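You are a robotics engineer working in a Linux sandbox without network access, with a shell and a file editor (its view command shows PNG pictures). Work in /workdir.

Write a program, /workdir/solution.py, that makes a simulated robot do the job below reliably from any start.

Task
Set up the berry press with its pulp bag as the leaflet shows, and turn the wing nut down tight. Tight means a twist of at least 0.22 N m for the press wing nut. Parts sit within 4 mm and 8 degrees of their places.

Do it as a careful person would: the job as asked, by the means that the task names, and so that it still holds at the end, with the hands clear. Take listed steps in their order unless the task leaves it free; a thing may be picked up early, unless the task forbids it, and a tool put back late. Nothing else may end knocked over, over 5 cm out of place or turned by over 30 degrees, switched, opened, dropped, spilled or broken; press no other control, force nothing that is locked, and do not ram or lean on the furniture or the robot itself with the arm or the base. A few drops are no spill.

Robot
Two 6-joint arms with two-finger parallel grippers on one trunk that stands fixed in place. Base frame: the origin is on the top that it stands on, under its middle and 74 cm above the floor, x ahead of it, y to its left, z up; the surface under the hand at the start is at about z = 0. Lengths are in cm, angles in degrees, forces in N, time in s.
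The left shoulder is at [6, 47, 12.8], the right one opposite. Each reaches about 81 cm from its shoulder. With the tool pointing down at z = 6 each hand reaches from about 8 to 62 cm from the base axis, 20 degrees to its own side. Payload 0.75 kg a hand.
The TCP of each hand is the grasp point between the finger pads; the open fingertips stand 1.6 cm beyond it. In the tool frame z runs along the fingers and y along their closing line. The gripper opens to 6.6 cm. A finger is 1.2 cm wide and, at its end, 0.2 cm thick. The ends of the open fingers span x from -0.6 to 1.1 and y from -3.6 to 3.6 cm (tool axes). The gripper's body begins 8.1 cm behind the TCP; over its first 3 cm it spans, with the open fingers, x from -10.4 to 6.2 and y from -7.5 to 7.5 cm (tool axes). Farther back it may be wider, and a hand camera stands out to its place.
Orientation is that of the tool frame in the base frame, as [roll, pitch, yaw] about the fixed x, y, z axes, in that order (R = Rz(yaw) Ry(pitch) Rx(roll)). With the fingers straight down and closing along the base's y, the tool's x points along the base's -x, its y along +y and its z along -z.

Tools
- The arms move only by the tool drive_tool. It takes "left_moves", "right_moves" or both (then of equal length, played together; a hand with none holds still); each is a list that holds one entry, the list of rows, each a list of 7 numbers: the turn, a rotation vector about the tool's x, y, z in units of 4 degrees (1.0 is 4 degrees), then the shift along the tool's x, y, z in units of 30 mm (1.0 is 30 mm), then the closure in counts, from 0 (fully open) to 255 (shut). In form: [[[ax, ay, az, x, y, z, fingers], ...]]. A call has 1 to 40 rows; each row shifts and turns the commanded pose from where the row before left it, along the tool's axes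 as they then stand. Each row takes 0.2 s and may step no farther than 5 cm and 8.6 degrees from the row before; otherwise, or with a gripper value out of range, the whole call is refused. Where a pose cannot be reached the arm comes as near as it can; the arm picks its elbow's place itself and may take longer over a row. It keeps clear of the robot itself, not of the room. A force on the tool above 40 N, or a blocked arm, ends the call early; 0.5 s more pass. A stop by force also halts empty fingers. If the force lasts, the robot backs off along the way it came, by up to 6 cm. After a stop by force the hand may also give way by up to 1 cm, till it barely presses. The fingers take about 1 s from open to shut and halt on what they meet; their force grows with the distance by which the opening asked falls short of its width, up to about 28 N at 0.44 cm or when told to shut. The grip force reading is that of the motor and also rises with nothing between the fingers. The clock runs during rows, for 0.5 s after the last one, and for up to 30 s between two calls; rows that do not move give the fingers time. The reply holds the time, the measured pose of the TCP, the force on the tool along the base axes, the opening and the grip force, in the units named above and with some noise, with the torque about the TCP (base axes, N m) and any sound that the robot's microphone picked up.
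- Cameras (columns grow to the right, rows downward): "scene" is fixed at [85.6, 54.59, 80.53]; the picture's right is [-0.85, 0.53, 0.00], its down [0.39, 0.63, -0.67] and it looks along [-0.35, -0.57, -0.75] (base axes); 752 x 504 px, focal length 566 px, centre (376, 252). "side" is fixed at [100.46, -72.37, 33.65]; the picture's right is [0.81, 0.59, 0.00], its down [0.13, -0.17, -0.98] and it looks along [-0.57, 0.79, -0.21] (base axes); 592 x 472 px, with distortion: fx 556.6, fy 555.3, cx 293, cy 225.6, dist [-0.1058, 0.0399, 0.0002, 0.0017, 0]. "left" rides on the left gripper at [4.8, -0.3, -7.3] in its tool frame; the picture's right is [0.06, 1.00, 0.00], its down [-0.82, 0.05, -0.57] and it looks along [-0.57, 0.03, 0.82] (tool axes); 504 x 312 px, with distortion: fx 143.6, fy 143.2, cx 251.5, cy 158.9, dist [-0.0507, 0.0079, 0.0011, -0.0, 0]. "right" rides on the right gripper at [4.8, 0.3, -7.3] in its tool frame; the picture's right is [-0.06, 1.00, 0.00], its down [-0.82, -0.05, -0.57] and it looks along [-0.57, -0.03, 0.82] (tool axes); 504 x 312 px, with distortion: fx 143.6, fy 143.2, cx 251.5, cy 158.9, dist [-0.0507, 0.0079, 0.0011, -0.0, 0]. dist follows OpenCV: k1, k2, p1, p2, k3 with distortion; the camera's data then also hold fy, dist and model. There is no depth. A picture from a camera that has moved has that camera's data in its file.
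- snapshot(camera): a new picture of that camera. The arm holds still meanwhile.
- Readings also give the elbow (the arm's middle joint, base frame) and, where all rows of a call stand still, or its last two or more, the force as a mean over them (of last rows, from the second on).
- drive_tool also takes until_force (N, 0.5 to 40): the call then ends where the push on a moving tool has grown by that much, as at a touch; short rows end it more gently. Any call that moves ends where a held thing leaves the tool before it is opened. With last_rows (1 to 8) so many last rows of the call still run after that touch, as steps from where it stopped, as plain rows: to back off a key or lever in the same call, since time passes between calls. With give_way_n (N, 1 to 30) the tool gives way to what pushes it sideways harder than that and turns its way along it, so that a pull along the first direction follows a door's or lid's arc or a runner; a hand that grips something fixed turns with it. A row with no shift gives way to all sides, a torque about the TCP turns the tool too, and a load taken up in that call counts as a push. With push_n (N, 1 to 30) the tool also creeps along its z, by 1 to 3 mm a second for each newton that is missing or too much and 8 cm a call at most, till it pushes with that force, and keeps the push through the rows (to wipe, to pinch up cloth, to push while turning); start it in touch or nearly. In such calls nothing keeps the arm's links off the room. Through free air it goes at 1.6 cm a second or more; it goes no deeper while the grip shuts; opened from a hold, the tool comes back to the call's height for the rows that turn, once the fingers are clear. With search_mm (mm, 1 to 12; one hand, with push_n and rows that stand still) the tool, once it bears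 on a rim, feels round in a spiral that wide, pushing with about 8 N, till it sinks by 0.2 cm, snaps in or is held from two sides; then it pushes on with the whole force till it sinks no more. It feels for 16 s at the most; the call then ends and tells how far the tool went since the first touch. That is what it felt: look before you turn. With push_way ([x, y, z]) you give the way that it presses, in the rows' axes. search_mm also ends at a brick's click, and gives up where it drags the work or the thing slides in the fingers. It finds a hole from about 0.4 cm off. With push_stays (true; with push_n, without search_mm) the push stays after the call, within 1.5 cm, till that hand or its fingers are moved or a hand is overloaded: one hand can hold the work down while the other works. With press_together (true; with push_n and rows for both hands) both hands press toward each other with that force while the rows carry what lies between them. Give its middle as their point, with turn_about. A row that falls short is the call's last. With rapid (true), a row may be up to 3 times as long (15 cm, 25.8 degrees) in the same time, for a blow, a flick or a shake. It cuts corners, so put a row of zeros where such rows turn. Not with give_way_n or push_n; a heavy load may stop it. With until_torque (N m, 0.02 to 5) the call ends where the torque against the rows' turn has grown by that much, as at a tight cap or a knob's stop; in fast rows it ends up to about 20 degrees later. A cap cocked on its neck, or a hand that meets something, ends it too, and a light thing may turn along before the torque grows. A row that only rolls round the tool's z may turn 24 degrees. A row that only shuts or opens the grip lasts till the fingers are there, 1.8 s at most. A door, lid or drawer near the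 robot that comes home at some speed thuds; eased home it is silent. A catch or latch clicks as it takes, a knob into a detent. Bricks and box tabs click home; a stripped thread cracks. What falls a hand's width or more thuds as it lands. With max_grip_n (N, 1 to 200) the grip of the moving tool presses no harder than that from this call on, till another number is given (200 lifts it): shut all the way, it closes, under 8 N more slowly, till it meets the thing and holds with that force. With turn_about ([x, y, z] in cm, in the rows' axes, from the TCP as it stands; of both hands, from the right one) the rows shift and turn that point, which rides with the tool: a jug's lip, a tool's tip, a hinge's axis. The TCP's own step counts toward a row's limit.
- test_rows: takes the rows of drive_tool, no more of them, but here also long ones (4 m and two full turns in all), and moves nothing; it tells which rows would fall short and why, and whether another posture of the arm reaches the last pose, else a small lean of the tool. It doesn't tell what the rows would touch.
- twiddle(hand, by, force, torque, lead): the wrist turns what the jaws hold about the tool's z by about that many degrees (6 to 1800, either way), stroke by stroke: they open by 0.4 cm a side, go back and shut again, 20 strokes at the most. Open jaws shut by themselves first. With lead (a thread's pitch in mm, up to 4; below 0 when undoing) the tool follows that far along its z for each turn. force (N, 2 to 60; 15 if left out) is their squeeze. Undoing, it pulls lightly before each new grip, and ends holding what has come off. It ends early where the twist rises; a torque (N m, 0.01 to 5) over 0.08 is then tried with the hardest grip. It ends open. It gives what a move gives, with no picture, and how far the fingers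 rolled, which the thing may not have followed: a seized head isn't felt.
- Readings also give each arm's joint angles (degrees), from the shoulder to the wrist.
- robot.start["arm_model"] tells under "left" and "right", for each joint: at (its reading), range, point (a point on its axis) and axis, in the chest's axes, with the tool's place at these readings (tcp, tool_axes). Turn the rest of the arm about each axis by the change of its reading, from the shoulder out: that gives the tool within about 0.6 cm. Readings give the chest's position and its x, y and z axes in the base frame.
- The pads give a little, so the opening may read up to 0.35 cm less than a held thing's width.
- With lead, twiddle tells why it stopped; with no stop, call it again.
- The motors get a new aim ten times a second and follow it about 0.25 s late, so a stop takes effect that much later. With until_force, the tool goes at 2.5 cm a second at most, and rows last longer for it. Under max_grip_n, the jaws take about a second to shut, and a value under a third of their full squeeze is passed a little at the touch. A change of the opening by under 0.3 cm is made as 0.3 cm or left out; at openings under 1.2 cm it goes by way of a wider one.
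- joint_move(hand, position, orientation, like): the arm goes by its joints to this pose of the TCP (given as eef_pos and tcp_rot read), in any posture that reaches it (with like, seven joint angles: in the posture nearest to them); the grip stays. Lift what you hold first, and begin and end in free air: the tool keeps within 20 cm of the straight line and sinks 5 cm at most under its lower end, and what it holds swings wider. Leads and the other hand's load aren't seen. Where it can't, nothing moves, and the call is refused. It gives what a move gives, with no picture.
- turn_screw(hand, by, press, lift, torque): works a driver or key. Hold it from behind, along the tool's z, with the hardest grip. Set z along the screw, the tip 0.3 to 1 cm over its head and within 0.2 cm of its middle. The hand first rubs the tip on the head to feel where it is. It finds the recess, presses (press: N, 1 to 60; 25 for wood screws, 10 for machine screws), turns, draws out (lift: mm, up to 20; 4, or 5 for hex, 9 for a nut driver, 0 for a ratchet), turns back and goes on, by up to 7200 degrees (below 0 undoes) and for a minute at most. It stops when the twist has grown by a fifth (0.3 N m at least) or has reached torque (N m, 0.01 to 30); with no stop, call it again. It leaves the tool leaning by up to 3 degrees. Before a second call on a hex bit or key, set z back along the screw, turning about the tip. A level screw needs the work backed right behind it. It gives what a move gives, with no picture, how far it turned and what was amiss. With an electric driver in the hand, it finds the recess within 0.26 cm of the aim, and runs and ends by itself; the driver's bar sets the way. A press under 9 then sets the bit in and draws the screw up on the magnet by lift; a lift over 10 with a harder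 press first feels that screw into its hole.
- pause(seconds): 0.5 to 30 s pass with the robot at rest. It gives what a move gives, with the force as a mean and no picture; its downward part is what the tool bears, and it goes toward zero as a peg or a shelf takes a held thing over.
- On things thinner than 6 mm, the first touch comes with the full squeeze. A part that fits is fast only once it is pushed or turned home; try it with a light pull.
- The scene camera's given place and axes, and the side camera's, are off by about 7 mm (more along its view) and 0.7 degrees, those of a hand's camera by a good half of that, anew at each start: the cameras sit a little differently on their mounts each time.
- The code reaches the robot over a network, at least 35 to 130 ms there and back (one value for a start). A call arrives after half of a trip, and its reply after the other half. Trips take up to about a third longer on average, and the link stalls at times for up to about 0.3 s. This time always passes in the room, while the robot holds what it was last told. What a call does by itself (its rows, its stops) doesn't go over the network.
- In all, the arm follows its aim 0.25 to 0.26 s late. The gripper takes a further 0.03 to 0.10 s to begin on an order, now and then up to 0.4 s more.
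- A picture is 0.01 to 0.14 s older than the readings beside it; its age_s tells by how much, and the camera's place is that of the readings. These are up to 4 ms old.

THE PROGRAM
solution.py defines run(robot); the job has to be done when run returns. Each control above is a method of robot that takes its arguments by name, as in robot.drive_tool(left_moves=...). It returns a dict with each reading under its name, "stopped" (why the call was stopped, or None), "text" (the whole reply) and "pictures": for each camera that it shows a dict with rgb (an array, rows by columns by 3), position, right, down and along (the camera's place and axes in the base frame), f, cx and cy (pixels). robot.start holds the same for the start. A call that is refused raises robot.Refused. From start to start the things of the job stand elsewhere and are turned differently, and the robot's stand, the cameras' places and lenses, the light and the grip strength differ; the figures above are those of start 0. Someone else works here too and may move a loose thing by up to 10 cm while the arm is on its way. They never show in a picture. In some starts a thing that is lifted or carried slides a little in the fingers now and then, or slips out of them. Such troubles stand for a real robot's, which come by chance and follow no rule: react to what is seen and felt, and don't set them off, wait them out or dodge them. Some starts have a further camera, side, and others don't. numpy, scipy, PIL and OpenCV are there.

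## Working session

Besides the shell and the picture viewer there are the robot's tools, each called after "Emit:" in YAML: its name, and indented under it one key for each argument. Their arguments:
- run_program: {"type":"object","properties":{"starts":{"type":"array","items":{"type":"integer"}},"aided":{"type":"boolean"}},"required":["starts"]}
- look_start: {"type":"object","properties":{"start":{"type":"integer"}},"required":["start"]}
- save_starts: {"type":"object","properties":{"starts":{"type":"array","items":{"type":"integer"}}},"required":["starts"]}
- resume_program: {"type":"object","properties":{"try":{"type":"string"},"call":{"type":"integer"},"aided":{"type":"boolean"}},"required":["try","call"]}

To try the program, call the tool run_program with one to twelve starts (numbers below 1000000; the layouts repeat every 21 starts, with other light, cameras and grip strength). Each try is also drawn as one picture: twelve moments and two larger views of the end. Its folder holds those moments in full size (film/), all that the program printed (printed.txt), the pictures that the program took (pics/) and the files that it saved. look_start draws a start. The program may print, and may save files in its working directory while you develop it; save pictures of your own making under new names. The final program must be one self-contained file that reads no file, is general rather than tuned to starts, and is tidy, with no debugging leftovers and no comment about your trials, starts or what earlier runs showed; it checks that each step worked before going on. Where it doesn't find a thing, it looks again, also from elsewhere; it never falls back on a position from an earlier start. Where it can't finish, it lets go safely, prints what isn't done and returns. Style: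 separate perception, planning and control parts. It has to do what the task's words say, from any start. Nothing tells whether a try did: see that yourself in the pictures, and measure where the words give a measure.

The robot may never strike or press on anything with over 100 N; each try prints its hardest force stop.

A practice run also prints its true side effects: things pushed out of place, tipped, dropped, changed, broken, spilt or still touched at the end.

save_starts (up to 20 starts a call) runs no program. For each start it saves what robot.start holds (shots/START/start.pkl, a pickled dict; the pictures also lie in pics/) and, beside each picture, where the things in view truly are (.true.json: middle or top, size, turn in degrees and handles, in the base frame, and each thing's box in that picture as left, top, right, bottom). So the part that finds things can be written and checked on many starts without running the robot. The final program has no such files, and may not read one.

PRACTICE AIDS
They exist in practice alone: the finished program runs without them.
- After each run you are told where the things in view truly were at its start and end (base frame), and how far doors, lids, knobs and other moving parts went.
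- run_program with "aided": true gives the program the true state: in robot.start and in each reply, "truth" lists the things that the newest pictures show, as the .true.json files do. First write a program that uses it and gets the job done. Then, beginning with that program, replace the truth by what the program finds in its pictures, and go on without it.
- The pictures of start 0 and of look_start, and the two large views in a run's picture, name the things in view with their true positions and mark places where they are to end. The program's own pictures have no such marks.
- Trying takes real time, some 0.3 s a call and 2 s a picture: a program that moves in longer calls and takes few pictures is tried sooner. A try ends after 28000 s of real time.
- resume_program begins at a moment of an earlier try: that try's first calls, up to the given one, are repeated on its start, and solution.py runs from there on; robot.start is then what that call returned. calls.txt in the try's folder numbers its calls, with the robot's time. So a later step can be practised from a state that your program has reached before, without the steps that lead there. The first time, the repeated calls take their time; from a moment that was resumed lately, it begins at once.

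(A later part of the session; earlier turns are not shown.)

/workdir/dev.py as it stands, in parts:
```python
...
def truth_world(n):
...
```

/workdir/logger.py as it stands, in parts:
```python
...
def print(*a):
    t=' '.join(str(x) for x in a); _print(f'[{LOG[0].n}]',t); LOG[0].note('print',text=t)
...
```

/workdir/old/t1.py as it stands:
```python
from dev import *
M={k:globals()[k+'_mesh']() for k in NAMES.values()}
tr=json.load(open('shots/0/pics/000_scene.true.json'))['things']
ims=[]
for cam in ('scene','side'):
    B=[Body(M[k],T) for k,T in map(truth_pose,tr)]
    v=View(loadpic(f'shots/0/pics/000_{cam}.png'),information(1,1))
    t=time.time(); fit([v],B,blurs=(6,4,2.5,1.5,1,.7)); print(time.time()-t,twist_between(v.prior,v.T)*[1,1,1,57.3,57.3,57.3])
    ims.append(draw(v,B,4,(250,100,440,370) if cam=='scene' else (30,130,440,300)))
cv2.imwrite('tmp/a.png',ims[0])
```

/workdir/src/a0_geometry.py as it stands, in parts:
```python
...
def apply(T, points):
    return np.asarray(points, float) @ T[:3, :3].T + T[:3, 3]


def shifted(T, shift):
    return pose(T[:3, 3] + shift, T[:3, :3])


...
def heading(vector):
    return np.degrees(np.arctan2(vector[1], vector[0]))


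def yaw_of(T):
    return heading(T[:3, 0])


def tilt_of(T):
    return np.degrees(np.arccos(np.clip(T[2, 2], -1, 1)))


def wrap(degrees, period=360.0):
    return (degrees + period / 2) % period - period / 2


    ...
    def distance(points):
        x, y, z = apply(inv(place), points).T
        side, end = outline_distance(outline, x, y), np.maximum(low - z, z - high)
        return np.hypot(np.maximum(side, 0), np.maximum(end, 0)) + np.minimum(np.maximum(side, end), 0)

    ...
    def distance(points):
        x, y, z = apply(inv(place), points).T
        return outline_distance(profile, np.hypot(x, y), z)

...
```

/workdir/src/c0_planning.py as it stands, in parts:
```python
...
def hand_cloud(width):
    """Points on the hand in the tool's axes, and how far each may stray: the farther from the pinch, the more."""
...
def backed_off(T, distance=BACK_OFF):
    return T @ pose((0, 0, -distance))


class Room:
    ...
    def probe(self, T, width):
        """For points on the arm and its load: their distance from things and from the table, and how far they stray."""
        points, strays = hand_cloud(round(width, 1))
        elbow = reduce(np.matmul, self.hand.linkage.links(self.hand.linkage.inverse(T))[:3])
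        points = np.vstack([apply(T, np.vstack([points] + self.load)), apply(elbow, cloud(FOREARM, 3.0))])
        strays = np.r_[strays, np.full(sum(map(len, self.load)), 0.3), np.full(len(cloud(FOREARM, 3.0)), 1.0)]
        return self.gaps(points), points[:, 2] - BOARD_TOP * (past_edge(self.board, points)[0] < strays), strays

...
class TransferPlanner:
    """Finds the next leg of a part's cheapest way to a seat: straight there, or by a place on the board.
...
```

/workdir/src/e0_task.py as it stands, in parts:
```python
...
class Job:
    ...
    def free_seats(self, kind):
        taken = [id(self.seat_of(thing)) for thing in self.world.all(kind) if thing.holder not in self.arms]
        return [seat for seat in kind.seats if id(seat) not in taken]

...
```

```bash
cd /workdir && cat src/e0_task.py; for f in build.py logger.py exlib.py dev.py ed.py t6.py tl.py tr.py; do echo "#### $f"; cat $f; done
```

```text
# =============================================================================
# Task: the leaflet's steps
# =============================================================================

SNUG, FIRM = 0.3, 0.42
NUDGES = [np.zeros(3)] * 2 + [rot("z", 137 * k)[:, 0] * (0.12 + 0.02 * k) for k in range(9)]


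def misfit(kind, T, seat):
    """How far a part at T is from a seat: on the level and in height (cm), tilted and turned (degrees)."""
    off = inv(seat) @ T
    shift = apply(off, kind.mesh.centre) - kind.mesh.centre
    spin = wrap(yaw_of(off), kind.period) if kind.period else 0.0
    return np.abs([np.hypot(*shift[:2]), shift[2], tilt_of(off), spin])


class Job:
    def __init__(self, robot):
        self.world = World(robot)
        self.arms = {hand: Arm(robot, self.world, side) for side, hand in self.world.hands.items()}
        self.tight = False

    def calibrate(self):
        world = self.world
        for hand, arm in self.arms.items():
            arm.drive(joint_line(hand.q, ready_posture(hand), 2.2, eased=True))
            world.find_fingers(hand, world.view(arm.side))
            for width in (1.5, 4.0, WIDEST):
                arm.open(width)
                world.match([world.view(arm.side)], [hand], MEDIUM)

    def look(self, arm, blurs=FINE):
        return self.world.look(arm.side, *self.world.stands, blurs=blurs)

    def survey(self):
        """Check that the loose things are where they were, and search for those that aren't."""
        world = self.world
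        views = [world.view(camera) for camera in (*world.stands, *world.hands)]
        for thing, match in world.update(views, MEDIUM).items():
            thing.known = match >= SEEN - 0.1 or thing.holder is not None or not thing.kind.seats
        for thing in world.things:
            if not thing.known:
                world.find(thing, views)

    def seat_of(self, thing):
        """The seat in which a part sits, or None."""
        T = inv(self.world.base.T) @ thing.T
        if thing.kind is NUT:
            seats = [flat_pose(0, 0, np.clip(T[2, 3], NUT_HOME, THREAD_TOP), yaw_of(T))]
        else:
            seats = thing.kind.seats
        fitting = [seat for seat in seats if (misfit(thing.kind, T, seat) < (0.36, 0.27, 4, 5)).all()]
        return fitting[0] if thing.known and fitting else None

    def free_seats(self, kind):
        taken = [id(self.seat_of(thing)) for thing in self.world.all(kind) if thing.holder not in self.arms]
        return [seat for seat in kind.seats if id(seat) not in taken]

    def pick(self, transfer):
        """Take a part up, and measure how it sits in the fingers."""
        world, thing, hand, arm = self.world, transfer.thing, transfer.hand, self.arms[transfer.hand]
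        thing.place.T = thing.place.T @ inv(thing.T) @ transfer.source

        def grasp(back):
            return backed_off(thing.T @ transfer.grip.tool, back)

        arm.open(transfer.opening)
        arm.travel(hand.joints_for(grasp(BACK_OFF)))
        if self.look(arm, MEDIUM).get(thing, 0) < SEEN - 0.05:
            thing.known = False
            raise Setback(f"the {thing.kind.name} isn't where it was")
        arm.glide(grasp(2.0))
        arm.settle(grasp(2.0), tolerance=0.15)
        world.look(arm.side)
        arm.glide(grasp(0.0), 0.4)
        arm.settle(grasp(0.0), tolerance=0.1)
        arm.close(thing.kind.squeeze)
        if abs(hand.width - transfer.grip.width) > 0.5:
            raise Setback(f"the fingers closed badly on the {thing.kind.name}")
        world.put(thing, inv(hand.tool()) @ thing.T, spread(0.2, 3), hand)
        world.look(arm.side, blurs=MEDIUM)
        self.lift(arm, thing)

    def lift(self, arm, thing):
        arm.glide(shifted(arm.hand.tool(), rise_from(self.world, thing.kind, thing.T) * UP))
        self.measure_hold(arm, thing)

    def measure_hold(self, arm, thing):
        self.world.belief.loosen(thing.place, spread(0.25, 5))
        self.look(arm, COARSE)

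    def place(self, transfer):
        """Carry a held part to its target and let go of it there; plan anew where it has slid in the fingers."""
        world, thing, hand, arm = self.world, transfer.thing, transfer.hand, self.arms[transfer.hand]
        for _ in range(4):
            support = world.base if transfer.seats else world.board
            target, rise = inv(support.T) @ transfer.target, rise_from(world, thing.kind, transfer.target)
            if not self.has_slid(transfer):
                arm.travel(hand.joints_for(shifted(transfer.target, rise * UP) @ inv(thing.place.T)))
                self.measure_hold(arm, thing)
            if not self.has_slid(transfer):
                self.lower(arm, thing, support, target, rise)
                return self.release(arm, thing, support, target @ inv(poise(thing.kind) if transfer.seats else SAME))
            transfer = self.plan([thing], self.free_seats(thing.kind))
        raise Setback(f"the {thing.kind.name} keeps sliding in the fingers")

    @staticmethod
    def has_slid(transfer):
        slide = transfer.thing.place.T @ transfer.grip.tool
        return np.greater(gap_between(pose(PINCH), slide @ pose(PINCH)), (0.4, 9)).any()

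    def lower(self, arm, thing, support, target, rise):
        """Lower a held part to a pose in its support's axes. Where it catches, lift it a little, look and aim anew."""
        world, hand, start = self.world, arm.hand, rise - 1.0
        arm.settle(shifted(support.T @ target, (start + 0.3) * UP) @ inv(thing.place.T), thing.place.T[:3, 3], 0.12)
        self.look(arm)
        for nudge in NUDGES:
            goal, grip, ahead = support.T @ target, inv(thing.place.T), max(start - 0.9, 0.2) * UP
            entry = shifted(way_in(Room(world, hand, thing), thing.mesh, shifted(goal, ahead)), nudge - ahead)
            arm.glide(shifted(entry, start * UP) @ grip)
            arm.settle(shifted(entry, start * UP) @ grip, thing.place.T[:3, 3], 0.05)
            if arm.descend(entry @ grip) < 0.25:
                arm.glide(shifted(goal, 0.05 * UP) @ grip)
                arm.settle(shifted(goal, 0.05 * UP) @ grip, thing.place.T[:3, 3], 0.07)
            world.belief.loosen(thing.place, spread(0.15, 3))
            world.jostle()
            self.look(arm, MEDIUM)
            if (misfit(thing.kind, thing.T, support.T @ target) < (0.25, 0.22, 3.5, 3)).all():
                return
            start = min(max(thing.T[2, 3] - (support.T @ target)[2, 3], 0) + 0.5, rise)
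        raise Setback(f"the {thing.kind.name} doesn't go down")

    def release(self, arm, thing, support, rest):
        world = self.world
        arm.open(arm.hand.width + 0.7)
        world.put(thing, rest, spread(0.2, 3), support) if support is world.base else \
            world.put_on_table(thing, support.T @ rest, 0.3, 4)
        world.jostle()
        arm.back_away()
        self.look(arm, MEDIUM)

    def plan(self, things, seats, whim=0.0):
        transfers = [TransferPlanner(self.world, thing, seats, whim).solve() for thing in things if thing.known]
        if not any(transfers):
            raise Setback(f"the {things[0].kind.name} is out of " + ("reach" if transfers else "sight"))
        return min(filter(None, transfers), key=lambda transfer: transfer.cost)

    def stroke(self, arm, fork, idle):
        """Turn the nut until the hand's roll runs out or the nut is tight. Returns the twist reached."""
        world, hand, nut, roll = self.world, arm.hand, fork.nut, fork.entry()
        arm.drive(joint_line(arm.wanted, hand.joints_for(fork.tool(roll, fork.LIFT)), 2.0, eased=True))
        arm.settle(fork.tool(roll, fork.LIFT), tolerance=0.2)
        arm.glide(fork.tool(roll))
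        arm.settle(fork.tool(roll), tolerance=0.15)
        gap = (inv(world.base.T) @ nut.T)[2, 3] - NUT_HOME
        twists = [0.0, 0.0]
        while roll < fork.LAST_ROLL and np.mean(twists[-2:]) < FIRM and np.sum(np.greater(twists, SNUG)) < 8:
            step = 2 if twists[-1] > 0.12 else 6 if gap < 0.22 else 28
            arm.learn(arm.wanted + (hand.q - arm.wanted) * np.eye(6)[5], 0.2)
            rolls = np.linspace(roll, min(roll + step, fork.LAST_ROLL), 3 + step // 12)[1:]
            arm.drive([hand.joints_for(fork.tool(roll)) for roll in rolls])
            roll = rolls[-1]
            idle.append(hand.twist)
            twists.append(hand.twist - np.median(idle))
        arm.glide(fork.tool(roll - 15))
        arm.glide(fork.tool(roll - 15, fork.LIFT))
        turned_by = max(roll - fork.SLACK - fork.entry(), 0)
        nut.place.T = nut.place.T @ flat_pose(0, 0, -PITCH * turned_by / 360, -turned_by)
        world.belief.loosen(nut.place, spread(0.05, (1, 1, 12)))
        world.jostle()
        self.look(arm, MEDIUM)
        return np.sort(twists)[-2:].mean()

    def tighten(self):
        fork, idle = Fork(self.world), []
        arm = self.arms[fork.hand]
        arm.open(fork.OPENING)
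        arm.travel(fork.hand.joints_for(fork.tool(fork.entry(), fork.LIFT)))
        self.look(arm, MEDIUM)
        for _ in range(20):
            if self.stroke(arm, fork, idle) > SNUG:
                self.tight = True
                return

    def recover(self):
        """After a setback: put down what is held and bring both hands back."""
        for hand, arm in self.arms.items():
            thing = self.world.held_by(hand)
            if thing:
                with suppress(Setback):
                    self.lift(arm, thing)
                    self.place(self.plan([thing], []))
            elif not arm.is_ready():
                with suppress(Setback):
                    arm.open(hand.width + 0.7 * (arm.closure == SHUT))
                    arm.back_away()

    def withdraw(self):
        for hand, arm in self.arms.items():
            if not arm.is_ready():
                arm.travel(ready_posture(hand))
                arm.open(WIDEST)

    def undone(self):
        return [thing for kind in STEPS for thing in self.world.all(kind) if self.seat_of(thing) is None]

    def work(self):
        """Follow the leaflet, always taking up the first step that isn't done."""
        tries = Counter()
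        while not self.tight:
            loose = self.undone()
            kind = loose[0].kind if loose else None
            tries[kind] += 1
            if tries[kind] > 8:
                return
            try:
                if loose:
                    things = [thing for thing in loose if thing.kind is kind]
                    transfer = self.plan(things, self.free_seats(kind), 0.2 * max(tries[kind] - 3, 0))
                    self.pick(transfer)
                    self.place(transfer)
                else:
                    self.tighten()
            except Setback as setback:
                print("Setback:", setback)
                self.recover()
            self.withdraw()
            self.survey()
#### build.py
import sys,glob
s=''.join(open(f).read() for f in sorted(glob.glob('src/*.py')))
if 'final' not in sys.argv:
    for f in sys.argv[1:]: s+='\n\n'+open(f).read()
    s+=open('logger.py').read()
compile(s,'solution.py','exec'); open('solution.py','w').write(s)
#### logger.py


class Logged:
    """Development only: records every call and reply."""
    def __init__(s,robot):
        s._r=robot; s.start=robot.start; s.Refused=robot.Refused; s._log=[]; s.n=-1; s.truth=[]; s._add('start',{},robot.start)
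    def _add(s,name,k,r):
        d={a:b for a,b in r.items() if a not in('pictures','text')}; s.n+=1; d['n']=s.n
        if r.get('stopped') or 'sound' in str(r.get('text')) or 'hear' in str(r.get('text')): d['text']=r['text']
        if r.get('truth'): s.truth=r['truth']
        if name not in('snapshot','start'): d.pop('truth',None)
        d['pictures']={c:{a:(b if a!='rgb' else cv2.imencode('.jpg',b,[cv2.IMWRITE_JPEG_QUALITY,90,cv2.IMWRITE_JPEG_SAMPLING_FACTOR,cv2.IMWRITE_JPEG_SAMPLING_FACTOR_444])[1]) for a,b in p.items()} for c,p in r.get('pictures',{}).items()}
        s._log.append((name,k,d))
    def note(s,tag,**k): s._log.append(('note',tag,dict(k,n=s.n)))
    def __getattr__(s,name):
        def call(**k):
            r=getattr(s._r,name)(**k); s._add(name,k,r); return r
        return call
    def save(s):
        import pickle
        pickle.dump(s._log,open('log.pkl','wb'))
_run=run; _print=print; LOG=[None]
def print(*a):
    t=' '.join(str(x) for x in a); _print(f'[{LOG[0].n}]',t); LOG[0].note('print',text=t)
def say(*a): LOG[0].note('print',text=' '.join(str(x) for x in a))
def _hook(cls,name,after=None,before=None):
    f=getattr(cls,name)
    def g(self,*a,**k):
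        if before: before(self,*a,**k)
        r=f(self,*a,**k)
        if after: after(self,r,*a,**k)
        return r
    setattr(cls,name,g)
def _view(w,v,camera): v.n=LOG[0].n; v.camera=camera
def _update(w,m,views,*a,**k):
    LOG[0].note('look',views=[(v.n,v.camera,v.T) for v in views],things=[(t.T,t.known,getattr(t.holder,'side',None),m.get(t)) for t in w.things],hands={s:(h.tool(),h.width) for s,h in w.hands.items()})
def _drive(a,r,*x,**k):
    LOG[0].note('drive',side=a.side,want=a.hand.tool(a.wanted),tool=a.hand.tool(),leads=a.leads.copy(),held=[t.T for t in a.world.things if t.holder is a.hand])
_hook(World,'view',_view); _hook(World,'update',_update); _hook(Arm,'drive',_drive)
for _n in [n for n in vars(Job) if n in ('pick','place','survey','recover','screw','restage','release','lower','tighten')]:
    _hook(Job,_n,before=lambda s,*a,_n=_n,**k: say(_n,*[x.kind.name for x in a if isinstance(x,Thing)]))
def run(robot):
    np.set_printoptions(precision=2,suppress=True,linewidth=190,legacy='1.25')
    LOG[0]=robot=Logged(robot)
    try: _run(robot)
    except Exception as e:
        import traceback
        print('CRASH',repr(e)[:300],[f'{f.name}:{f.lineno}' for f in traceback.extract_tb(e.__traceback__) if f.name!='g'][-5:])
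    finally: robot.save()
#### exlib.py
NAMES={'berry press base':'base','drain grate':'grate','berry pulp bag':'bag','slatted press drum':'drum','half-round press plate':'plate','press block':'block','press yoke':'yoke','thrust ring':'ring','press wing nut':'nut','leaflet':'leaflet','project board':'board'}
def true_survey(job,robot):
    w=job.world; v=w.view('scene'); truth=robot.truth; used=set()
    for t in w.things:
        for k,u in enumerate(truth):
            if NAMES[u['name']]==t.kind.name and k not in used:
                used.add(k); R=rot('z',u['yaw']); T=pose(np.array(u['centre'])-R@t.mesh.centre,R)
                if t is w.board: T[2,3]=.9; w.put(t,T,spread((2,2,0),(0,0,2)))
                elif t is w.leaflet: w.put(t,w.board.T@pose((0,16.4,0)),spread((1,1,0),(0,0,2)))
                elif T[2,3]>3: w.put(t,T,spread(.3,2))
                else: w.put_on_table(t,at_rest(t.mesh,T,w.board.T),1.5,8)
                break
    w.look(*w.stands,blurs=COARSE); w.look('left',blurs=COARSE); w.look('right',blurs=COARSE)
def do(job,thing,seat):
    w=job.world; c,tr=plan_transfer(w,thing,job.press()@seat)
    if tr is None: print('no plan',thing.kind.name); return False
    T=tr.target.T@tr.grip.tool; print(thing.kind.name,tr.hand.side,f'cost {c:.1f} {(180-tilt_of(T))*(1 if T[2,0]<.01 else -1):.0f}/{heading(T[:3,2]):.0f}')
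    job.pick(thing,tr); job.place(thing,tr,seat); print('  at',apply(inv(job.press()@seat),thing.T[:3,3]),round(tilt_of(thing.T),1))
    job.arms[tr.hand].travel(ready_posture(tr.hand)); return True
def true_find(job,robot,t):
    w=job.world; w.view('scene'); c=apply(t.T,t.mesh.centre)
    u=min([u for u in robot.truth if NAMES[u['name']]==t.kind.name],key=lambda u:-sum(np.linalg.norm(apply(o.T,o.mesh.centre)-u['centre']) for o in w.all(t.kind) if o is not t))
    R=rot('z',u['yaw']); T=pose(np.array(u['centre'])-R@t.mesh.centre,R); w.put(t,T,spread(.3,2))
    if u['tilt']>10 or T[2,3]>1.3: print('  landed',u['centre'],u['tilt'])

def save_state(job,robot):
    import pickle
    w=job.world; H={None:None,w.base:'base',**{h:s for s,h in w.hands.items()}}
    pickle.dump((dict(robot.start),w.belief.saved(),[(H[t.holder],t.known) for t in w.things],w.balance,w.table,{a.side:({k:v for k,v in vars(a).items() if k not in('robot','world','hand')},{k:vars(a.hand)[k] for k in('read','width','q','angles')}) for a in job.arms.values()}),open('state.pkl','wb')); print('saved')
def load_state(robot,run):
    import pickle
    start,b,ts,bal,tab,arms=pickle.load(open(f'/workdir/runs/{run}/state.pkl','rb')); robot.start=start; robot._log.clear(); robot.n=-1; robot._add('start',{},start)
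    job=Job(robot); w=job.world; w.belief.restore(b); w.balance,w.table=bal,tab
    for t,(h,k) in zip(w.things,ts): t.holder,t.known={None:None,'base':w.base,**w.hands}[h],k
    for a in job.arms.values(): vars(a).update(arms[a.side][0]); vars(a.hand).update(arms[a.side][1])
    return job
#### dev.py
import json,glob,pickle,os,time,sys
from mont import mont
for f in sorted(glob.glob('/workdir/src/*.py')): exec(compile(open(f).read(),f,'exec'))
np.set_printoptions(precision=2,suppress=True,linewidth=190,legacy='1.25')
NAMES={'berry press base':'base','drain grate':'grate','berry pulp bag':'bag','slatted press drum':'drum','half-round press plate':'plate','press block':'block','press yoke':'yoke','thrust ring':'ring','press wing nut':'nut','leaflet':'leaflet','project board':'board'}
def draw(view,bodies,scale=3,crop=None,col=(0,255,0),gain=1):
    im=cv2.resize(cv2.convertScaleAbs(view.rgb[:,:,::-1],alpha=gain),None,fx=scale,fy=scale,interpolation=cv2.INTER_CUBIC)
    for b in bodies:
        if not b.traced: continue
        o=Outline(view,b,bodies,spacing=max(1,5/scale),most=2000)
        for p in np.round((o.pixels+0.5)*scale-0.5).astype(int): im[p[1]:p[1]+1+(scale>2),p[0]:p[0]+1+(scale>2)]=col
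    if crop is not None:
        x,y,w,h=[int(v*scale) for v in crop]; x=max(0,min(x,im.shape[1]-w)); y=max(0,min(y,im.shape[0]-h)); im=im[y:y+h,x:x+w]
    return im
def around(view,p,w,h=None):
    p=view.pixels(np.asarray(p,float)); h=h or w; return (p[0]-w/2,p[1]-h/2,w,h)
def loadlog(run): return pickle.load(open(sorted(glob.glob(f'/workdir/runs/{run}/log.pkl') or glob.glob(f'/workdir/runs/{run}*/log.pkl'))[0],'rb'))
def pic(p):
    p=dict(p); p['rgb']=cv2.imdecode(p['rgb'],cv2.IMREAD_COLOR); return p
class Still:
    def __init__(s,n): s.start=pickle.load(open(f'shots/{n}/start.pkl','rb')); s.truth=json.load(open(f'shots/{n}/pics/000_scene.true.json'))['things']
    def snapshot(s,camera): return s.start
def error(thing,truth):
    c=apply(thing.T,thing.mesh.centre); ts=[t for t in truth if NAMES[t['name']]==thing.kind.name]
    if not ts: return None
    t=min(ts,key=lambda t:np.linalg.norm(c-t['centre'])); d=c-t['centre']
    if thing.kind is BASE: d[2]=thing.T[2,3]-.9
    return np.r_[d,wrap(yaw_of(thing.T)-t['yaw'],thing.kind.period) if thing.kind.period else 0,tilt_of(thing.T)-t['tilt']]
class Replay:
    """steps through a log; .pics(w) yields (index,camera) after feeding the replies to w"""
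    def __init__(s,run):
        s.log=loadlog(run); s.start=dict(s.log[0][2]); s.start['pictures']={c:pic(p) for c,p in s.start['pictures'].items()}; s.now=dict(s.start['pictures'])
    def snapshot(s,camera): return {'pictures':s.now}
    def pics(s,w):
        for i,(name,k,d) in enumerate(s.log):
            if name in('start','note'): continue
            if name=='snapshot': c=k['camera']; s.now[c]=pic(d['pictures'][c]); yield i,c
            elif 'left_eef_pos' in d: w.take(d)
def tw(T): t=twist_between(SAME,T); return np.r_[t[:3],np.degrees(t[3:])]
def sd(w,u): t=np.sqrt(np.diag(w.belief.P)[u.slot]); return np.r_[t[:3],np.degrees(t[3:])]
def put_truth(w,truth,noise=.3):
    used=set()
    for t in w.things:
        for k,u in enumerate(truth):
            if NAMES[u['name']]==t.kind.name and k not in used:
                used.add(k); R=rot('z',u['yaw']); T=pose(np.array(u['centre'])-R@t.mesh.centre,R)
                if t is w.board: T[2,3]=.9; w.put(t,T,spread((2,2,0),(0,0,2)))
                else: w.put_on_table(t,at_rest(t.mesh,T,w.board.T),1.5,8)
                break
def truth_world(n):
    r=Still(n); w=World(r); tr=list(r.truth)
    for c in ('side','left','right'):
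        for u in json.load(open(f'shots/{n}/pics/000_{c}.true.json'))['things']:
            if not any(u['centre']==t['centre'] for t in tr): tr.append(u)
    put_truth(w,tr); w.leaflet.place.T=w.board.T@pose((0,16.4,0))
    for h in w.hands.values(): h.q=ready_posture(h)
    B=flat_pose(*w.base.T[:3,3],yaw_of(w.board.T)); P,K=w.all(PLATE),w.all(BLOCK)
    if np.cos(np.radians(yaw_of(P[0].T)-yaw_of(B)))<np.cos(np.radians(yaw_of(P[1].T)-yaw_of(B))): P=P[::-1]
    return w,[(t,B@s) for t,s in [(w.all(GRATE)[0],flat_pose(0,0,2.8)),(w.all(BAG)[0],flat_pose(0,0,3.33)),(w.all(DRUM)[0],flat_pose(0,0,2.8)),(P[0],flat_pose(0,0,7.33)),(P[1],flat_pose(0,0,7.33,180)),(K[0],flat_pose(-2.1,0,9.9)),(K[1],flat_pose(2.1,0,9.9)),(w.all(YOKE)[0],flat_pose(0,0,11.9)),(w.all(RING)[0],flat_pose(0,0,14.35)),(w.all(NUT)[0],flat_pose(0,0,16,30))]]
#### ed.py
import glob,re
def _find(t):
    fs=[f for f in sorted(glob.glob('/workdir/src/*.py')) if t in open(f).read()]
    assert len(fs)==1,(len(fs),t)
    return fs[0]
def sub(a,b,n=1):
    f=_find(a); s=open(f).read(); assert n==0 or s.count(a)==n,(s.count(a),a); open(f,'w').write(s.replace(a,b))
def fn(head,text):
    """replace the def/class that starts with head (with its indentation) by text"""
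    f=_find('\n'+head); s=open(f).read(); assert s.count('\n'+head)==1,head
    i=s.index('\n'+head)+1; ind=len(head)-len(head.lstrip()); lines=s[i:].split('\n'); k=1
    while k<len(lines) and (not lines[k].strip() or len(lines[k])-len(lines[k].lstrip())>ind): k+=1
    while not lines[k-1].strip(): k-=1
    text=text.strip('\n'); rest='\n'.join(lines[k:])
    open(f,'w').write(s[:i]+(text+'\n'+rest if text else rest.lstrip('\n')))
def before(head,text):
    f=_find('\n'+head); s=open(f).read(); assert s.count('\n'+head)==1,head
    i=s.index('\n'+head)+1; open(f,'w').write(s[:i]+text.strip('\n')+('\n\n' if head[0]==' ' else '\n\n\n')+s[i:])
#### t6.py
from dev import *
def desc(tr):
    T=tr.target@tr.grip.tool; return f'{tr.thing.kind.name[:3]} {tr.cost:.1f}{tr.hand.side[0]} {(180-tilt_of(T))*(1 if T[2,0]<.01 else -1):.0f}'+('' if tr.seats else f' park {np.round(tr.target[:2,3]).astype(int)}')+' | '
for n in eval(sys.argv[1]):
    w=truth_world(n)[0]; job=Job(w.robot); job.world=w; s=''; t0=time.time()
    for kind in STEPS:
        for k in range(5):
            loose=[t for t in job.undone() if t.kind is kind]
            if not loose: break
            try: tr=job.plan(loose,job.free_seats(kind))
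            except Setback: s+=f'{kind.name} NONE | '; loose[0].place.T=w.base.T@job.free_seats(kind)[0]; continue
            s+=desc(tr); tr.thing.place.T=tr.target@inv(poise(kind) if tr.seats else SAME)
    print(n,f'{time.time()-t0:.0f}s',s,flush=True)
#### tl.py
"""tl.py run from to : timeline"""
from dev import *
L=loadlog(sys.argv[1]); a,b=(int(sys.argv[2]),int(sys.argv[3])) if len(sys.argv)>3 else (0,0); opt=sys.argv[4] if len(sys.argv)>4 else ''
KINDS=[t.kind for t in World(Still(0)).things]; truth=[]
class TT:
    def __init__(s,k,T): s.kind,s.mesh,s.T=k,k.mesh,T
for i,(name,k,d) in enumerate(L):
    if name!='note':
        if 'left_force' in d: last=d
        if d.get('truth') and (name=='start' or k['camera']=='scene'): truth=d['truth']
        if 'text' in d and (not b or a<=d['n']<=b): print(d['n'],'  >>',[l for l in d['text'].split('\n') if not l.startswith(('left','right','chest','time'))])
        continue
    if k=='print' and (not b or a<=d['n']<=b): print(d['n'],'#',d['text'])
    if not a<=d['n']<=b: continue
    if k=='drive':
        s=d['side']; e=apply(d['tool'],PINCH)-apply(d['want'],PINCH)
        print(d['n'],s[0],apply(d['tool'],PINCH) if not d['held'] else d['held'][0][:3,3],'lag',e,'F',np.round(last[s+'_force']).astype(int),'w',last[s+'_gripper_width'],*(['M',last[s+'_moment'],np.degrees(twist_between(d['want'],d['tool'])[3:])] if 'M' in opt else []))
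    if k=='look':
        o=''
        for kind,(T,known,holder,m) in zip(KINDS,d['things']):
            if known and (holder or kind.name in opt): o+=f" {kind.name} {m and round(m,2)} {T[:3,3]} tilt {tilt_of(T):.1f}"+(f" err {error(TT(kind,T),truth)}" if truth and any(v[1]=='scene' for v in d['views']) else '')
        print(d['n'],'LOOK',[v[1] for v in d['views']],o)
#### tr.py
"""tr.py run [from to]: changes of the true poses in the press frame"""
from dev import *
L=loadlog(sys.argv[1]); a,b=(int(sys.argv[2]),int(sys.argv[3])) if len(sys.argv)>3 else (0,1e9); seen=[]; B=None
for name,k,d in L:
    if k=='print' and a<=d['n']<=b and not d['text'].startswith(('pick','  at')): print(d['n'],'#',d['text'][:70])
    if name=='note' or not d.get('truth'): continue
    T=d['truth']; base=[u for u in T if 'base' in u['name']]
    if not base: continue
    if B is None: yaw=[u for u in T if 'board' in u['name']][0]['yaw']; B0=np.array(base[0]['centre'])
    B=flat_pose(*base[0]['centre'][:2],.9,yaw); o=''
    for u in T:
        n=NAMES[u['name']]; c=apply(inv(B),u['centre']) if n!='base' else np.array(u['centre'])-B0; v=np.r_[c,wrap(u['yaw']-yaw,180)*(n in('plate','block','yoke','nut','base')),u['tilt']]
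        if n in('board','leaflet') or np.hypot(*c[:2])>7: continue
        if not any(m==n and (np.abs(v-x)<[.15,.15,.09,1.2,1.2]).all() for m,x in seen): seen=[(m,x) for m,x in seen if m!=n or np.linalg.norm((v-x)[:2])>1.5]+[(n,v)]; o+=f' {n} {np.round(c,2)} yaw {v[3]:.0f} tilt {v[4]:.0f};'
    if o and a<=d['n']<=b: print(d['n'],o)
```

View /workdir/start0/pics/000_scene.png

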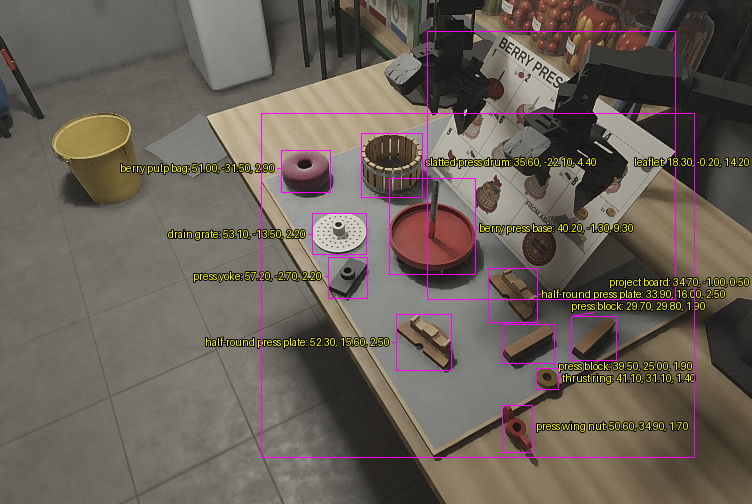

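```bash
cd /workdir && cat t7.py show.py raw.py t1.py mont.py; ls runs; cat shots/0/pics/000_scene.true.json | head -c 1500
```

```text
from dev import *
w,steps=truth_world(int(sys.argv[1])); k=int(sys.argv[2])
for t,s in steps[:k]: t.place.T=s
t,s=steps[k]
for hand in w.hands.values():
    room,grips=Room(w,hand,t),grips_of(t.kind.name); S,D=(Station(room,grips,alike(t.kind,T),rise_from(w,t,T)) for T in (t.T,s))
    for g,grip in enumerate(grips):
        if D.bounds[g].min()==np.inf or grip.opening-grip.width>1: continue
        o=''
        for X in (S,D):
            j=X.bounds[g].argmin(); T=X.tools[g,j]; o+=f' | {X.bounds[g,j]:.1f} {np.round(room.clearance(T,grip.opening),2)} {X.best(g)[0]:.1f}'
        if room.clearance(T,grip.opening)[0]>float(sys.argv[3]): print(hand.side[0],np.round(apply(inv(s)@T,PINCH),1),f'{(180-tilt_of(T))*(1 if T[2,0]<.01 else -1):.0f}/{heading(T[:3,2]):.0f}',o)
"""show.py run n,n,n [scale] [size]: overlays for the snapshots with these call numbers (n or n:camera = the next look from n on)"""
from dev import *
L=loadlog(sys.argv[1]); sc=float(sys.argv[3]) if len(sys.argv)>3 else 2; size=int(sys.argv[4]) if len(sys.argv)>4 else 240
KINDS=[t.kind for t in World(Still(0)).things]; calls={d['n']:d for name,k,d in L if name!='note'}; ims=[]; labels=[]
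for a in sys.argv[2].split(','):
    n,_,cam=a.partition(':'); side='left'
    for name,k,d in L:
        if k=='drive': side=d['side']
        vs=[v for v in d['views'] if v[0]>=int(n) and (not cam or v[1].startswith(cam) or cam=='h' and v[1] in('left','right'))] if k=='look' else []
        if vs: break
    if not vs: continue
    n,c,T=vs[0]; v=View(pic(calls[n]['pictures'][c]),[T]); B=[Body(kind.mesh,[t[0]],kind is not BOARD) for kind,t in zip(KINDS,d['things']) if t[1]]
    for H,wd in d['hands'].values(): B+=[Body(PALM,[H],False)]+[Body(m,[H@pose((0,s*wd/2,0))],False) for s in (1,-1) for m in FINGERS[s]]
    if size==0: ims.append(draw(v,B,sc))
    elif c in d['hands']: ims.append(draw(v,B,sc,(252-size/2,max(0,120-size/2),size,size),gain=1.2))
    else: ims.append(draw(v,B,sc*1.5,around(v,d['hands'][side][0][:3,3]-2*UP,size/1.5),gain=1.2))
    labels.append(f'{n} {c}')
mont(ims,'tmp/a.png',max(1,min(len(ims),int(1600/ims[0].shape[1]))),1.0,labels)
"""raw.py run n:cam,... what size scale [gain] [overlay]: crops round a thing"""
from dev import *
L=loadlog(sys.argv[1]); size=int(sys.argv[4]); sc=float(sys.argv[5]); gain=float(sys.argv[6]) if len(sys.argv)>6 else 1.2
KINDS=[t.kind for t in World(Still(0)).things]; calls={d['n']:d for name,k,d in L if name!='note'}; ims=[]; labels=[]
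for a in sys.argv[2].split(','):
    n,_,cam=a.partition(':')
    for name,k,d in L:
        vs=[v for v in d['views'] if v[0]>=int(n) and (not cam or v[1].startswith(cam) or cam=='h' and v[1] in('left','right'))] if k=='look' else []
        if vs: break
    n,c,T=vs[0]; v=View(pic(calls[n]['pictures'][c]),[T]); j=[k.name for k in KINDS].index(sys.argv[3].rstrip('2'))+sys.argv[3].endswith('2'); s=2.2 if c in d['hands'] else 1
    B=[Body(kind.mesh,[t[0]],kind is not BOARD) for kind,t in zip(KINDS,d['things']) if t[1]] if len(sys.argv)>7 else []
    ims.append(cv2.resize(draw(v,B,sc/s,around(v,apply(d['things'][j][0],KINDS[j].mesh.centre),size*s),gain=gain),(int(size*sc),)*2)); labels.append(f'{n} {c}')
mont(ims,'tmp/a.png',max(1,min(len(ims),int(1600/ims[0].shape[1]))),1.0,labels)
from dev import *
cam=sys.argv[1]; ims=[]
for n in eval(sys.argv[2]):
    r=Still(n); w=World(r); t0=time.time(); v=w.view(cam)
    if not w.find_board(v): print(n,'no board'); continue
    v=w.view(cam); s=''; e0=error(w.board,r.truth)
    for t in w.things[1:]:
        ok=w.find(t,v); e=error(t,r.truth); s+=f' {t.kind.name[:3]} {w.last:.2f}'
        if not ok: s+='(MISS)'
        elif e is not None and (np.abs(e)>[2.5,2.5,1,8,20]).any(): s+=f'(WRONG {np.round(e).astype(int)})'
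    print(n,f'{time.time()-t0:.1f}s',np.round(e0[[0,1,3]],1),s,flush=True)
    ims.append(draw(v,w.bodies(w.things),2,around(v,w.base.T[:3,3],480,380)))
mont(ims[:4],'tmp/a.png',2)
import sys, cv2, numpy as np
def mont(files, out, cols=3, scale=1.0, labels=None):
    ims=[cv2.imread(f) if isinstance(f,str) else f for f in files]
    ims=[cv2.resize(i,None,fx=scale,fy=scale,interpolation=cv2.INTER_CUBIC if scale>1 else cv2.INTER_AREA) for i in ims]
    h=max(i.shape[0] for i in ims); w=max(i.shape[1] for i in ims)
    rows=(len(ims)+cols-1)//cols
    M=np.zeros((rows*h,cols*w,3),np.uint8)
    for k,i in enumerate(ims):
        r,c=divmod(k,cols); M[r*h:r*h+i.shape[0],c*w:c*w+i.shape[1]]=i
        if labels: cv2.putText(M,str(labels[k]),(c*w+4,r*h+18),0,0.6,(0,255,255),2)
    cv2.imwrite(out,M)
004_start0
005_start0
006_start0
006_start21
006_start42
007_start21
008_start0
009_start0
009_start21
010_start0
010_start21
011_start2
012_start2
013_start2
014_start2
015_start13
016_start13
017_start13
017_start2
018_start13
018_start2
018_start3
019_start13
019_start2
020_start13
020_start2
021_start13
021_start2
022_start13
023_start13
023_start2
024_start2
025_start2
026_start2
{"time_s": 0.0, "things": [{"name": "berry press base", "centre": [40.2, -1.3, 9.3], "size": [15.8, 15.8, 16.8], "yaw": 87.0, "tilt": 0, "foot_top_z": [0.9, 17.7], "box": [389, 178, 475, 274]}, {"name": "drain grate", "centre": [53.1, -13.5, 2.2], "size": [10.5, 10.5, 2.6], "yaw": 87.0, "tilt": 0, "foot_top_z": [0.9, 3.5], "box": [312, 213, 366, 254]}, {"name": "berry pulp bag", "centre": [51.0, -31.5, 2.9], "size": [10.0, 10.0, 4.0], "yaw": 25.0, "tilt": 0, "foot_top_z": [0.9, 4.9], "box": [281, 150, 330, 192]}, {"name": "slatted press drum", "centre": [35.6, -22.1, 4.4], "size": [12.4, 12.4, 7.0], "yaw":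 87.0, "tilt": 0, "foot_top_z": [0.9, 7.9], "box": [361, 133, 422, 197]}, {"name": "half-round press plate", "centre": [33.9, 16.0, 2.5], "size": [10.4, 5.1, 3.2], "yaw": 87.0, "tilt": 0, "foot_top_z": [0.9, 4.1], "box": [488, 268, 537, 322]}, {"name": "press block", "centre": [39.5, 25.0, 1.9], "size": [1.8, 9.0, 2.0], "yaw": 89.0, "tilt": 0, "foot_top_z": [0.9, 2.9], "box": [502, 324, 554, 363]}, {"name": "half-round press plate", "centre": [52.3, 15.6, 2.5], "size": [10.4, 5.1, 3.2], "yaw": 103.0, "tilt": 0, "foot_top_z": [0.9, 4.1], "box": [396, 314, 451, 370]}, {"name": "press block", "centre": [29.7, 29.8, 1.9], "size": [1.8, 9.0, 2.0], "yaw": -81.0, "tilt": 0, "foot_top_z": [0.9, 2.9], "box": [571, 316, 616, 360]}, {"name": "press yoke", "centre": [57.2, -2.7, 2.2], "size": [7.6, 3.6, 2.5], "yaw": 30.0, "tilt": 0, "foot_top_z": [0.9, 3.4], "box": [328, 257, 367, 298]}
```

```bash
cd /workdir && export OMP_NUM_THREADS=1 OPENBLAS_NUM_THREADS=1 && cat > t7.py <<'E'
"""t7.py layout kind index place(0 source,1.. seat): why no grip"""
from dev import *
w,steps=truth_world(int(sys.argv[1])); job=Job(w.robot); job.world=w; name,idx=sys.argv[2],int(sys.argv[3])
print('base',w.base.T[:3,3],round(yaw_of(w.base.T)),'leaflet',w.leaflet.T[:3,3])
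done=False
for kind in STEPS:
    for i,t in enumerate(w.all(kind)):
        if kind.name==name and i==idx: done=True; break
        t.place.T=w.base.T@kind.seats[i]
    if done: break
P=TransferPlanner(w,t,job.free_seats(kind)); print(t.T[:3,3],round(yaw_of(t.T)),round(tilt_of(t.T)))
names=[x.kind.name for x in w.things if x not in(t,w.board)]+['arm']*4
for place in eval(sys.argv[4]):
    out=[]
    for r,(room,grip) in enumerate(P.rows):
        for tw_ in np.flatnonzero(P.costs[r,place]<np.inf):
            T=P.poses[place,tw_]@grip.tool; res=[]
            for tag,(TT,wd) in zip(('at','b1','b2','l1','l2'),[(backed_off(T,s*BACK_OFF),grip.width+.6) for s in(0,.3,1)]+[(shifted(T,s*P.rises[place]*UP),grip.width) for s in(.5,1)]):
                g,h,s=room.probe(TT,wd); k=(g/s).argmin(); pts=hand_cloud(round(wd,1))[0]
                who=names[np.argmin([m.distance(apply(X@TT,pts[k:k+1]))[0]-mg for m,X,mg in room.obstacles])] if k<len(pts) else '?'
                res.append(((g/s).min(),tag,np.round(pts[k],1) if k<len(pts) else 'forearm',who))
                if (h<2.5*s-.3).any(): k=(h-2.5*s).argmin(); res.append((-.01,tag,np.round(pts[k],1) if k<len(pts) else 'forearm',f'table {h[k]:.2f}'))
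            b=min(res,key=lambda x:x[0]); out.append((b[0],f'{room.hand.side[0]} pinch {np.round(apply(grip.tool,PINCH),1)} lean {(180-tilt_of(T))*(1 if T[2,0]<.01 else -1):.0f}/{heading(T[:3,2]):.0f} strain {P.costs[r,place,tw_]:.1f} safety {b[0]:.2f} {b[1:]}'))
    print('place',place,len(out))
    for o in sorted(out,key=lambda o:-o[0])[:int(sys.argv[5]) if len(sys.argv)>5 else 4]: print('  ',o[1])
E
for a in "1 block 0 [1,2]" "6 block 0 [1,2]" "12 block 0 [1,2]" "6 nut 0 [0]" "9 nut 0 [0]" "8 plate 1 [0,1]"; do echo == $a; python t7.py $a; done
```

```text
== 1 block 0 [1,2]
base [51.   1.3  0.9] 97 leaflet [29.22 -1.4   0.9 ]
[45.8 27.1  0.9] 99 0
place 1 170
   r pinch [ 0.  -3.   1.6] lean 36/7 strain 0.4 safety -0.14 ('at', 'forearm', '?')
   r pinch [0.  3.  1.6] lean 36/7 strain 0.4 safety -0.14 ('at', 'forearm', '?')
   r pinch [ 0.  -3.   1.6] lean -36/7 strain 0.5 safety -0.27 ('b2', array([-10.6,  -0.8, -14. ]), 'leaflet')
   r pinch [0.  3.  1.6] lean -36/7 strain 0.5 safety -0.27 ('b2', array([-10.6,  -2.3, -14. ]), 'leaflet')
place 2 192
   l pinch [ 0.  -3.   1.6] lean 36/7 strain 0.5 safety -0.02 ('at', 'forearm', '?')
   l pinch [0.  3.  1.6] lean 36/7 strain 0.5 safety -0.02 ('at', 'forearm', '?')
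   l pinch [ 0.  -3.   1.6] lean -36/7 strain 0.6 safety -0.27 ('b2', array([-10.6,   1.9, -14. ]), 'leaflet')
   l pinch [0.  3.  1.6] lean -36/7 strain 0.6 safety -0.27 ('b2', array([-10.6,   1.9, -14. ]), 'leaflet')
== 6 block 0 [1,2]
base [43.3 -4.3  0.9] 83 leaflet [21.52 -1.5   0.9 ]
[44.7 22.   0.9] 85 0
place 1 288
   r pinch [ 0.  -3.   1.6] lean 9/-7 strain 0.3 safety 2.58 ('at', 'forearm', '?')
   r pinch [0.  3.  1.6] lean 9/-7 strain 0.3 safety 2.58 ('at', 'forearm', '?')
   r pinch [ 0.  -3.   1.6] lean -9/-7 strain 0.4 safety 2.54 ('at', 'forearm', '?')
   r pinch [0.  3.  1.6] lean -9/-7 strain 0.4 safety 2.54 ('at', 'forearm', '?')
place 2 286
   r pinch [0.  2.  1.6] lean 45/-7 strain 0.3 safety 1.69 ('at', 'forearm', '?')
   r pinch [ 0.  -2.   1.6] lean 45/-7 strain 0.3 safety 1.69 ('at', 'forearm', '?')
   r pinch [ 0.  -2.   1.6] lean 36/-7 strain 0.2 safety 1.58 ('b1', 'forearm', '?')
   r pinch [0.  2.  1.6] lean 36/-7 strain 0.2 safety 1.58 ('b1', 'forearm', '?')
== 12 block 0 [1,2]
base [42.9 -2.9  0.9] 89 leaflet [21.   -2.51  0.9 ]
[31.6 24.4  0.9] 99 0
place 1 276
   r pinch [0.  3.  1.6] lean 9/-1 strain 0.4 safety 2.45 ('at', 'forearm', '?')
   r pinch [ 0.  -3.   1.6] lean 9/-1 strain 0.4 safety 2.45 ('at', 'forearm', '?')
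   r pinch [ 0.  -3.   1.6] lean -9/-1 strain 0.4 safety 2.41 ('at', 'forearm', '?')
   r pinch [0.  3.  1.6] lean -9/-1 strain 0.4 safety 2.41 ('at', 'forearm', '?')
place 2 286
   r pinch [ 0.  -3.   1.6] lean 36/-1 strain 0.4 safety 1.64 ('b1', 'forearm', '?')
   r pinch [0.  3.  1.6] lean 36/-1 strain 0.4 safety 1.64 ('b1', 'forearm', '?')
   r pinch [ 0.  -3.   1.6] lean -27/-1 strain 0.4 safety 1.64 ('b1', 'forearm', '?')
   r pinch [0.  3.  1.6] lean -27/-1 strain 0.4 safety 1.64 ('b1', 'forearm', '?')
== 6 nut 0 [0]
base [43.3 -4.3  0.9] 83 leaflet [21.52 -1.5   0.9 ]
[64.1  6.9  0.9] -122 0
place 0 0
== 9 nut 0 [0]
base [43.4  1.   0.9] 93 leaflet [21.52 -0.16  0.9 ]
[62.2 13.9  0.9] 86 0
place 0 0
== 8 plate 1 [0,1]
base [40.7 -3.1  0.9] 85 leaflet [18.86 -1.17  0.9 ]
[65.6  20.79  0.9 ] 81 0
place 0 0
place 1 104
   r pinch [2.  2.6 2. ] lean -18/85 strain 0.3 safety 2.10 ('at', array([-0.3,  1.8,  0.3]), 'drum')
   r pinch [0.6 2.6 2.2] lean 45/85 strain 0.2 safety 1.78 ('at', array([ 1.1, -2. , -0.1]), 'drum')
   r pinch [2.  2.6 2. ] lean -27/85 strain 0.3 safety 1.43 ('at', array([-0.3,  1.8,  0.3]), 'drum')
   l pinch [-0.6  2.6  2.2] lean -36/-95 strain 0.2 safety 1.34 ('at', array([ 1.1,  2.1, -0.3]), 'base')
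```

```bash
cd /workdir && export OMP_NUM_THREADS=1 OPENBLAS_NUM_THREADS=1 && cat > tmp/q.py <<'E'
import sys; sys.path.insert(0,'.')
from dev import *
for n in range(21):
    w,_=truth_world(n); s=''
    for t in w.things[3:]:
        c=apply(t.T,t.mesh.centre); h=min(w.hands.values(),key=lambda h:np.linalg.norm(c-h.linkage.shoulder)); d=c-h.linkage.shoulder; D=np.hypot(*d[:2])
        ax=yaw_of(t.T)+(90 if t.kind is BLOCK else 0)
        if D>59 or D<27: s+=f' {t.kind.name} {h.side[0]} {D:.0f}'+(f' d{abs(wrap(heading(d)-ax,180)):.0f}' if t.kind.period else '')+';'
    print(n,np.round(w.base.T[:2,3]),round(yaw_of(w.base.T)),np.round(w.hands['left'].linkage.shoulder,1),s)
E
python tmp/q.py; python t6.py "[6,12]"
```

```text
0 [40. -1.] 87 [ 6.  47.  12.8]  yoke r 68 d11;
1 [51.  1.] 97 [ 6.  47.  12.8]  bag r 59; grate r 66; plate l 64 d5;
2 [40. -0.] 84 [ 6.  47.  12.8]  ring r 70;
3 [41.  1.] 93 [ 6.  47.  12.8]  grate r 61; ring r 74; block l 27 d30;
4 [41. -2.] 91 [ 6.  47.  12.8]  grate r 59; ring r 66; yoke l 62 d73;
5 [43. -5.] 98 [ 6.  47.  12.8]  grate r 66; ring l 66;
6 [43. -4.] 83 [ 6.  47.  12.8]  grate r 68; nut l 71 d87; yoke l 62 d44;
7 [43. -2.] 87 [ 6.  47.  12.8]  grate r 61; ring l 74; yoke l 62 d19;
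8 [41. -3.] 85 [ 6.  47.  12.8]  ring r 68; plate l 63 d75; yoke l 65 d86;
9 [43.  1.] 93 [ 6.  47.  12.8]  grate r 70; nut l 65 d64; ring l 60;
10 [46. -2.] 83 [ 6.  47.  12.8]  grate r 67; ring l 66; yoke l 70 d90;
11 [45. -0.] 89 [ 6.  47.  12.8]  grate r 71; nut l 59 d21; yoke l 64 d45;
12 [43. -3.] 89 [ 6.  47.  12.8]  grate r 60; yoke r 70 d35;
13 [39. -1.] 87 [ 6.  47.  12.8]  ring l 72; yoke l 60 d7;
14 [46. -4.] 85 [ 6.  47.  12.8]  grate r 68; nut l 59 d35; yoke l 70 d84;
15 [40.  0.] 83 [ 6.  47.  12.8]  grate r 61; ring r 67; block l 61 d76;
16 [42.  1.] 94 [ 6.  47.  12.8]  grate r 65; ring l 67; yoke l 63 d65;
17 [43.  0.] 95 [ 6.  47.  12.8]  grate r 63; ring l 71; yoke l 64 d69;
18 [43.  4.] 93 [ 6.  47.  12.8]  grate l 72;
19 [42.  3.] 96 [ 6.  47.  12.8]  grate l 70; ring l 61;
20 [46. -3.] 84 [ 6.  47.  12.8]  grate r 69; ring l 66; yoke l 60 d5;
6 36s gra 0.7r 54 | bag 1.3r 34 | dru 1.0r 45 | pla 2.2l 45 | pla 2.4l 45 | blo 2.1l 36 | blo 51.6l 0 park [40 25] | blo 51.6l 0 park [40 25] | blo 51.6l 0 park [40 25] | blo 51.6l 0 park [40 25] | yok 2.2l 45 | rin 0.9l 36 | nut NONE | 
12 48s gra 1.3r 45 | bag 1.3r 34 | dru 1.2r 45 | pla 1.8l -18 | pla 3.8l 27 | blo 1.6l 27 | blo 51.8l -18 park [42 24] | blo 51.6l 0 park [42 24] | blo 51.6l 0 park [42 24] | blo 51.6l 0 park [42 24] | yok 3.6r 54 park [ 58 -20] | yok 0.6r 27 | rin 0.7l 36 | nut 0.6l 27 | 
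```

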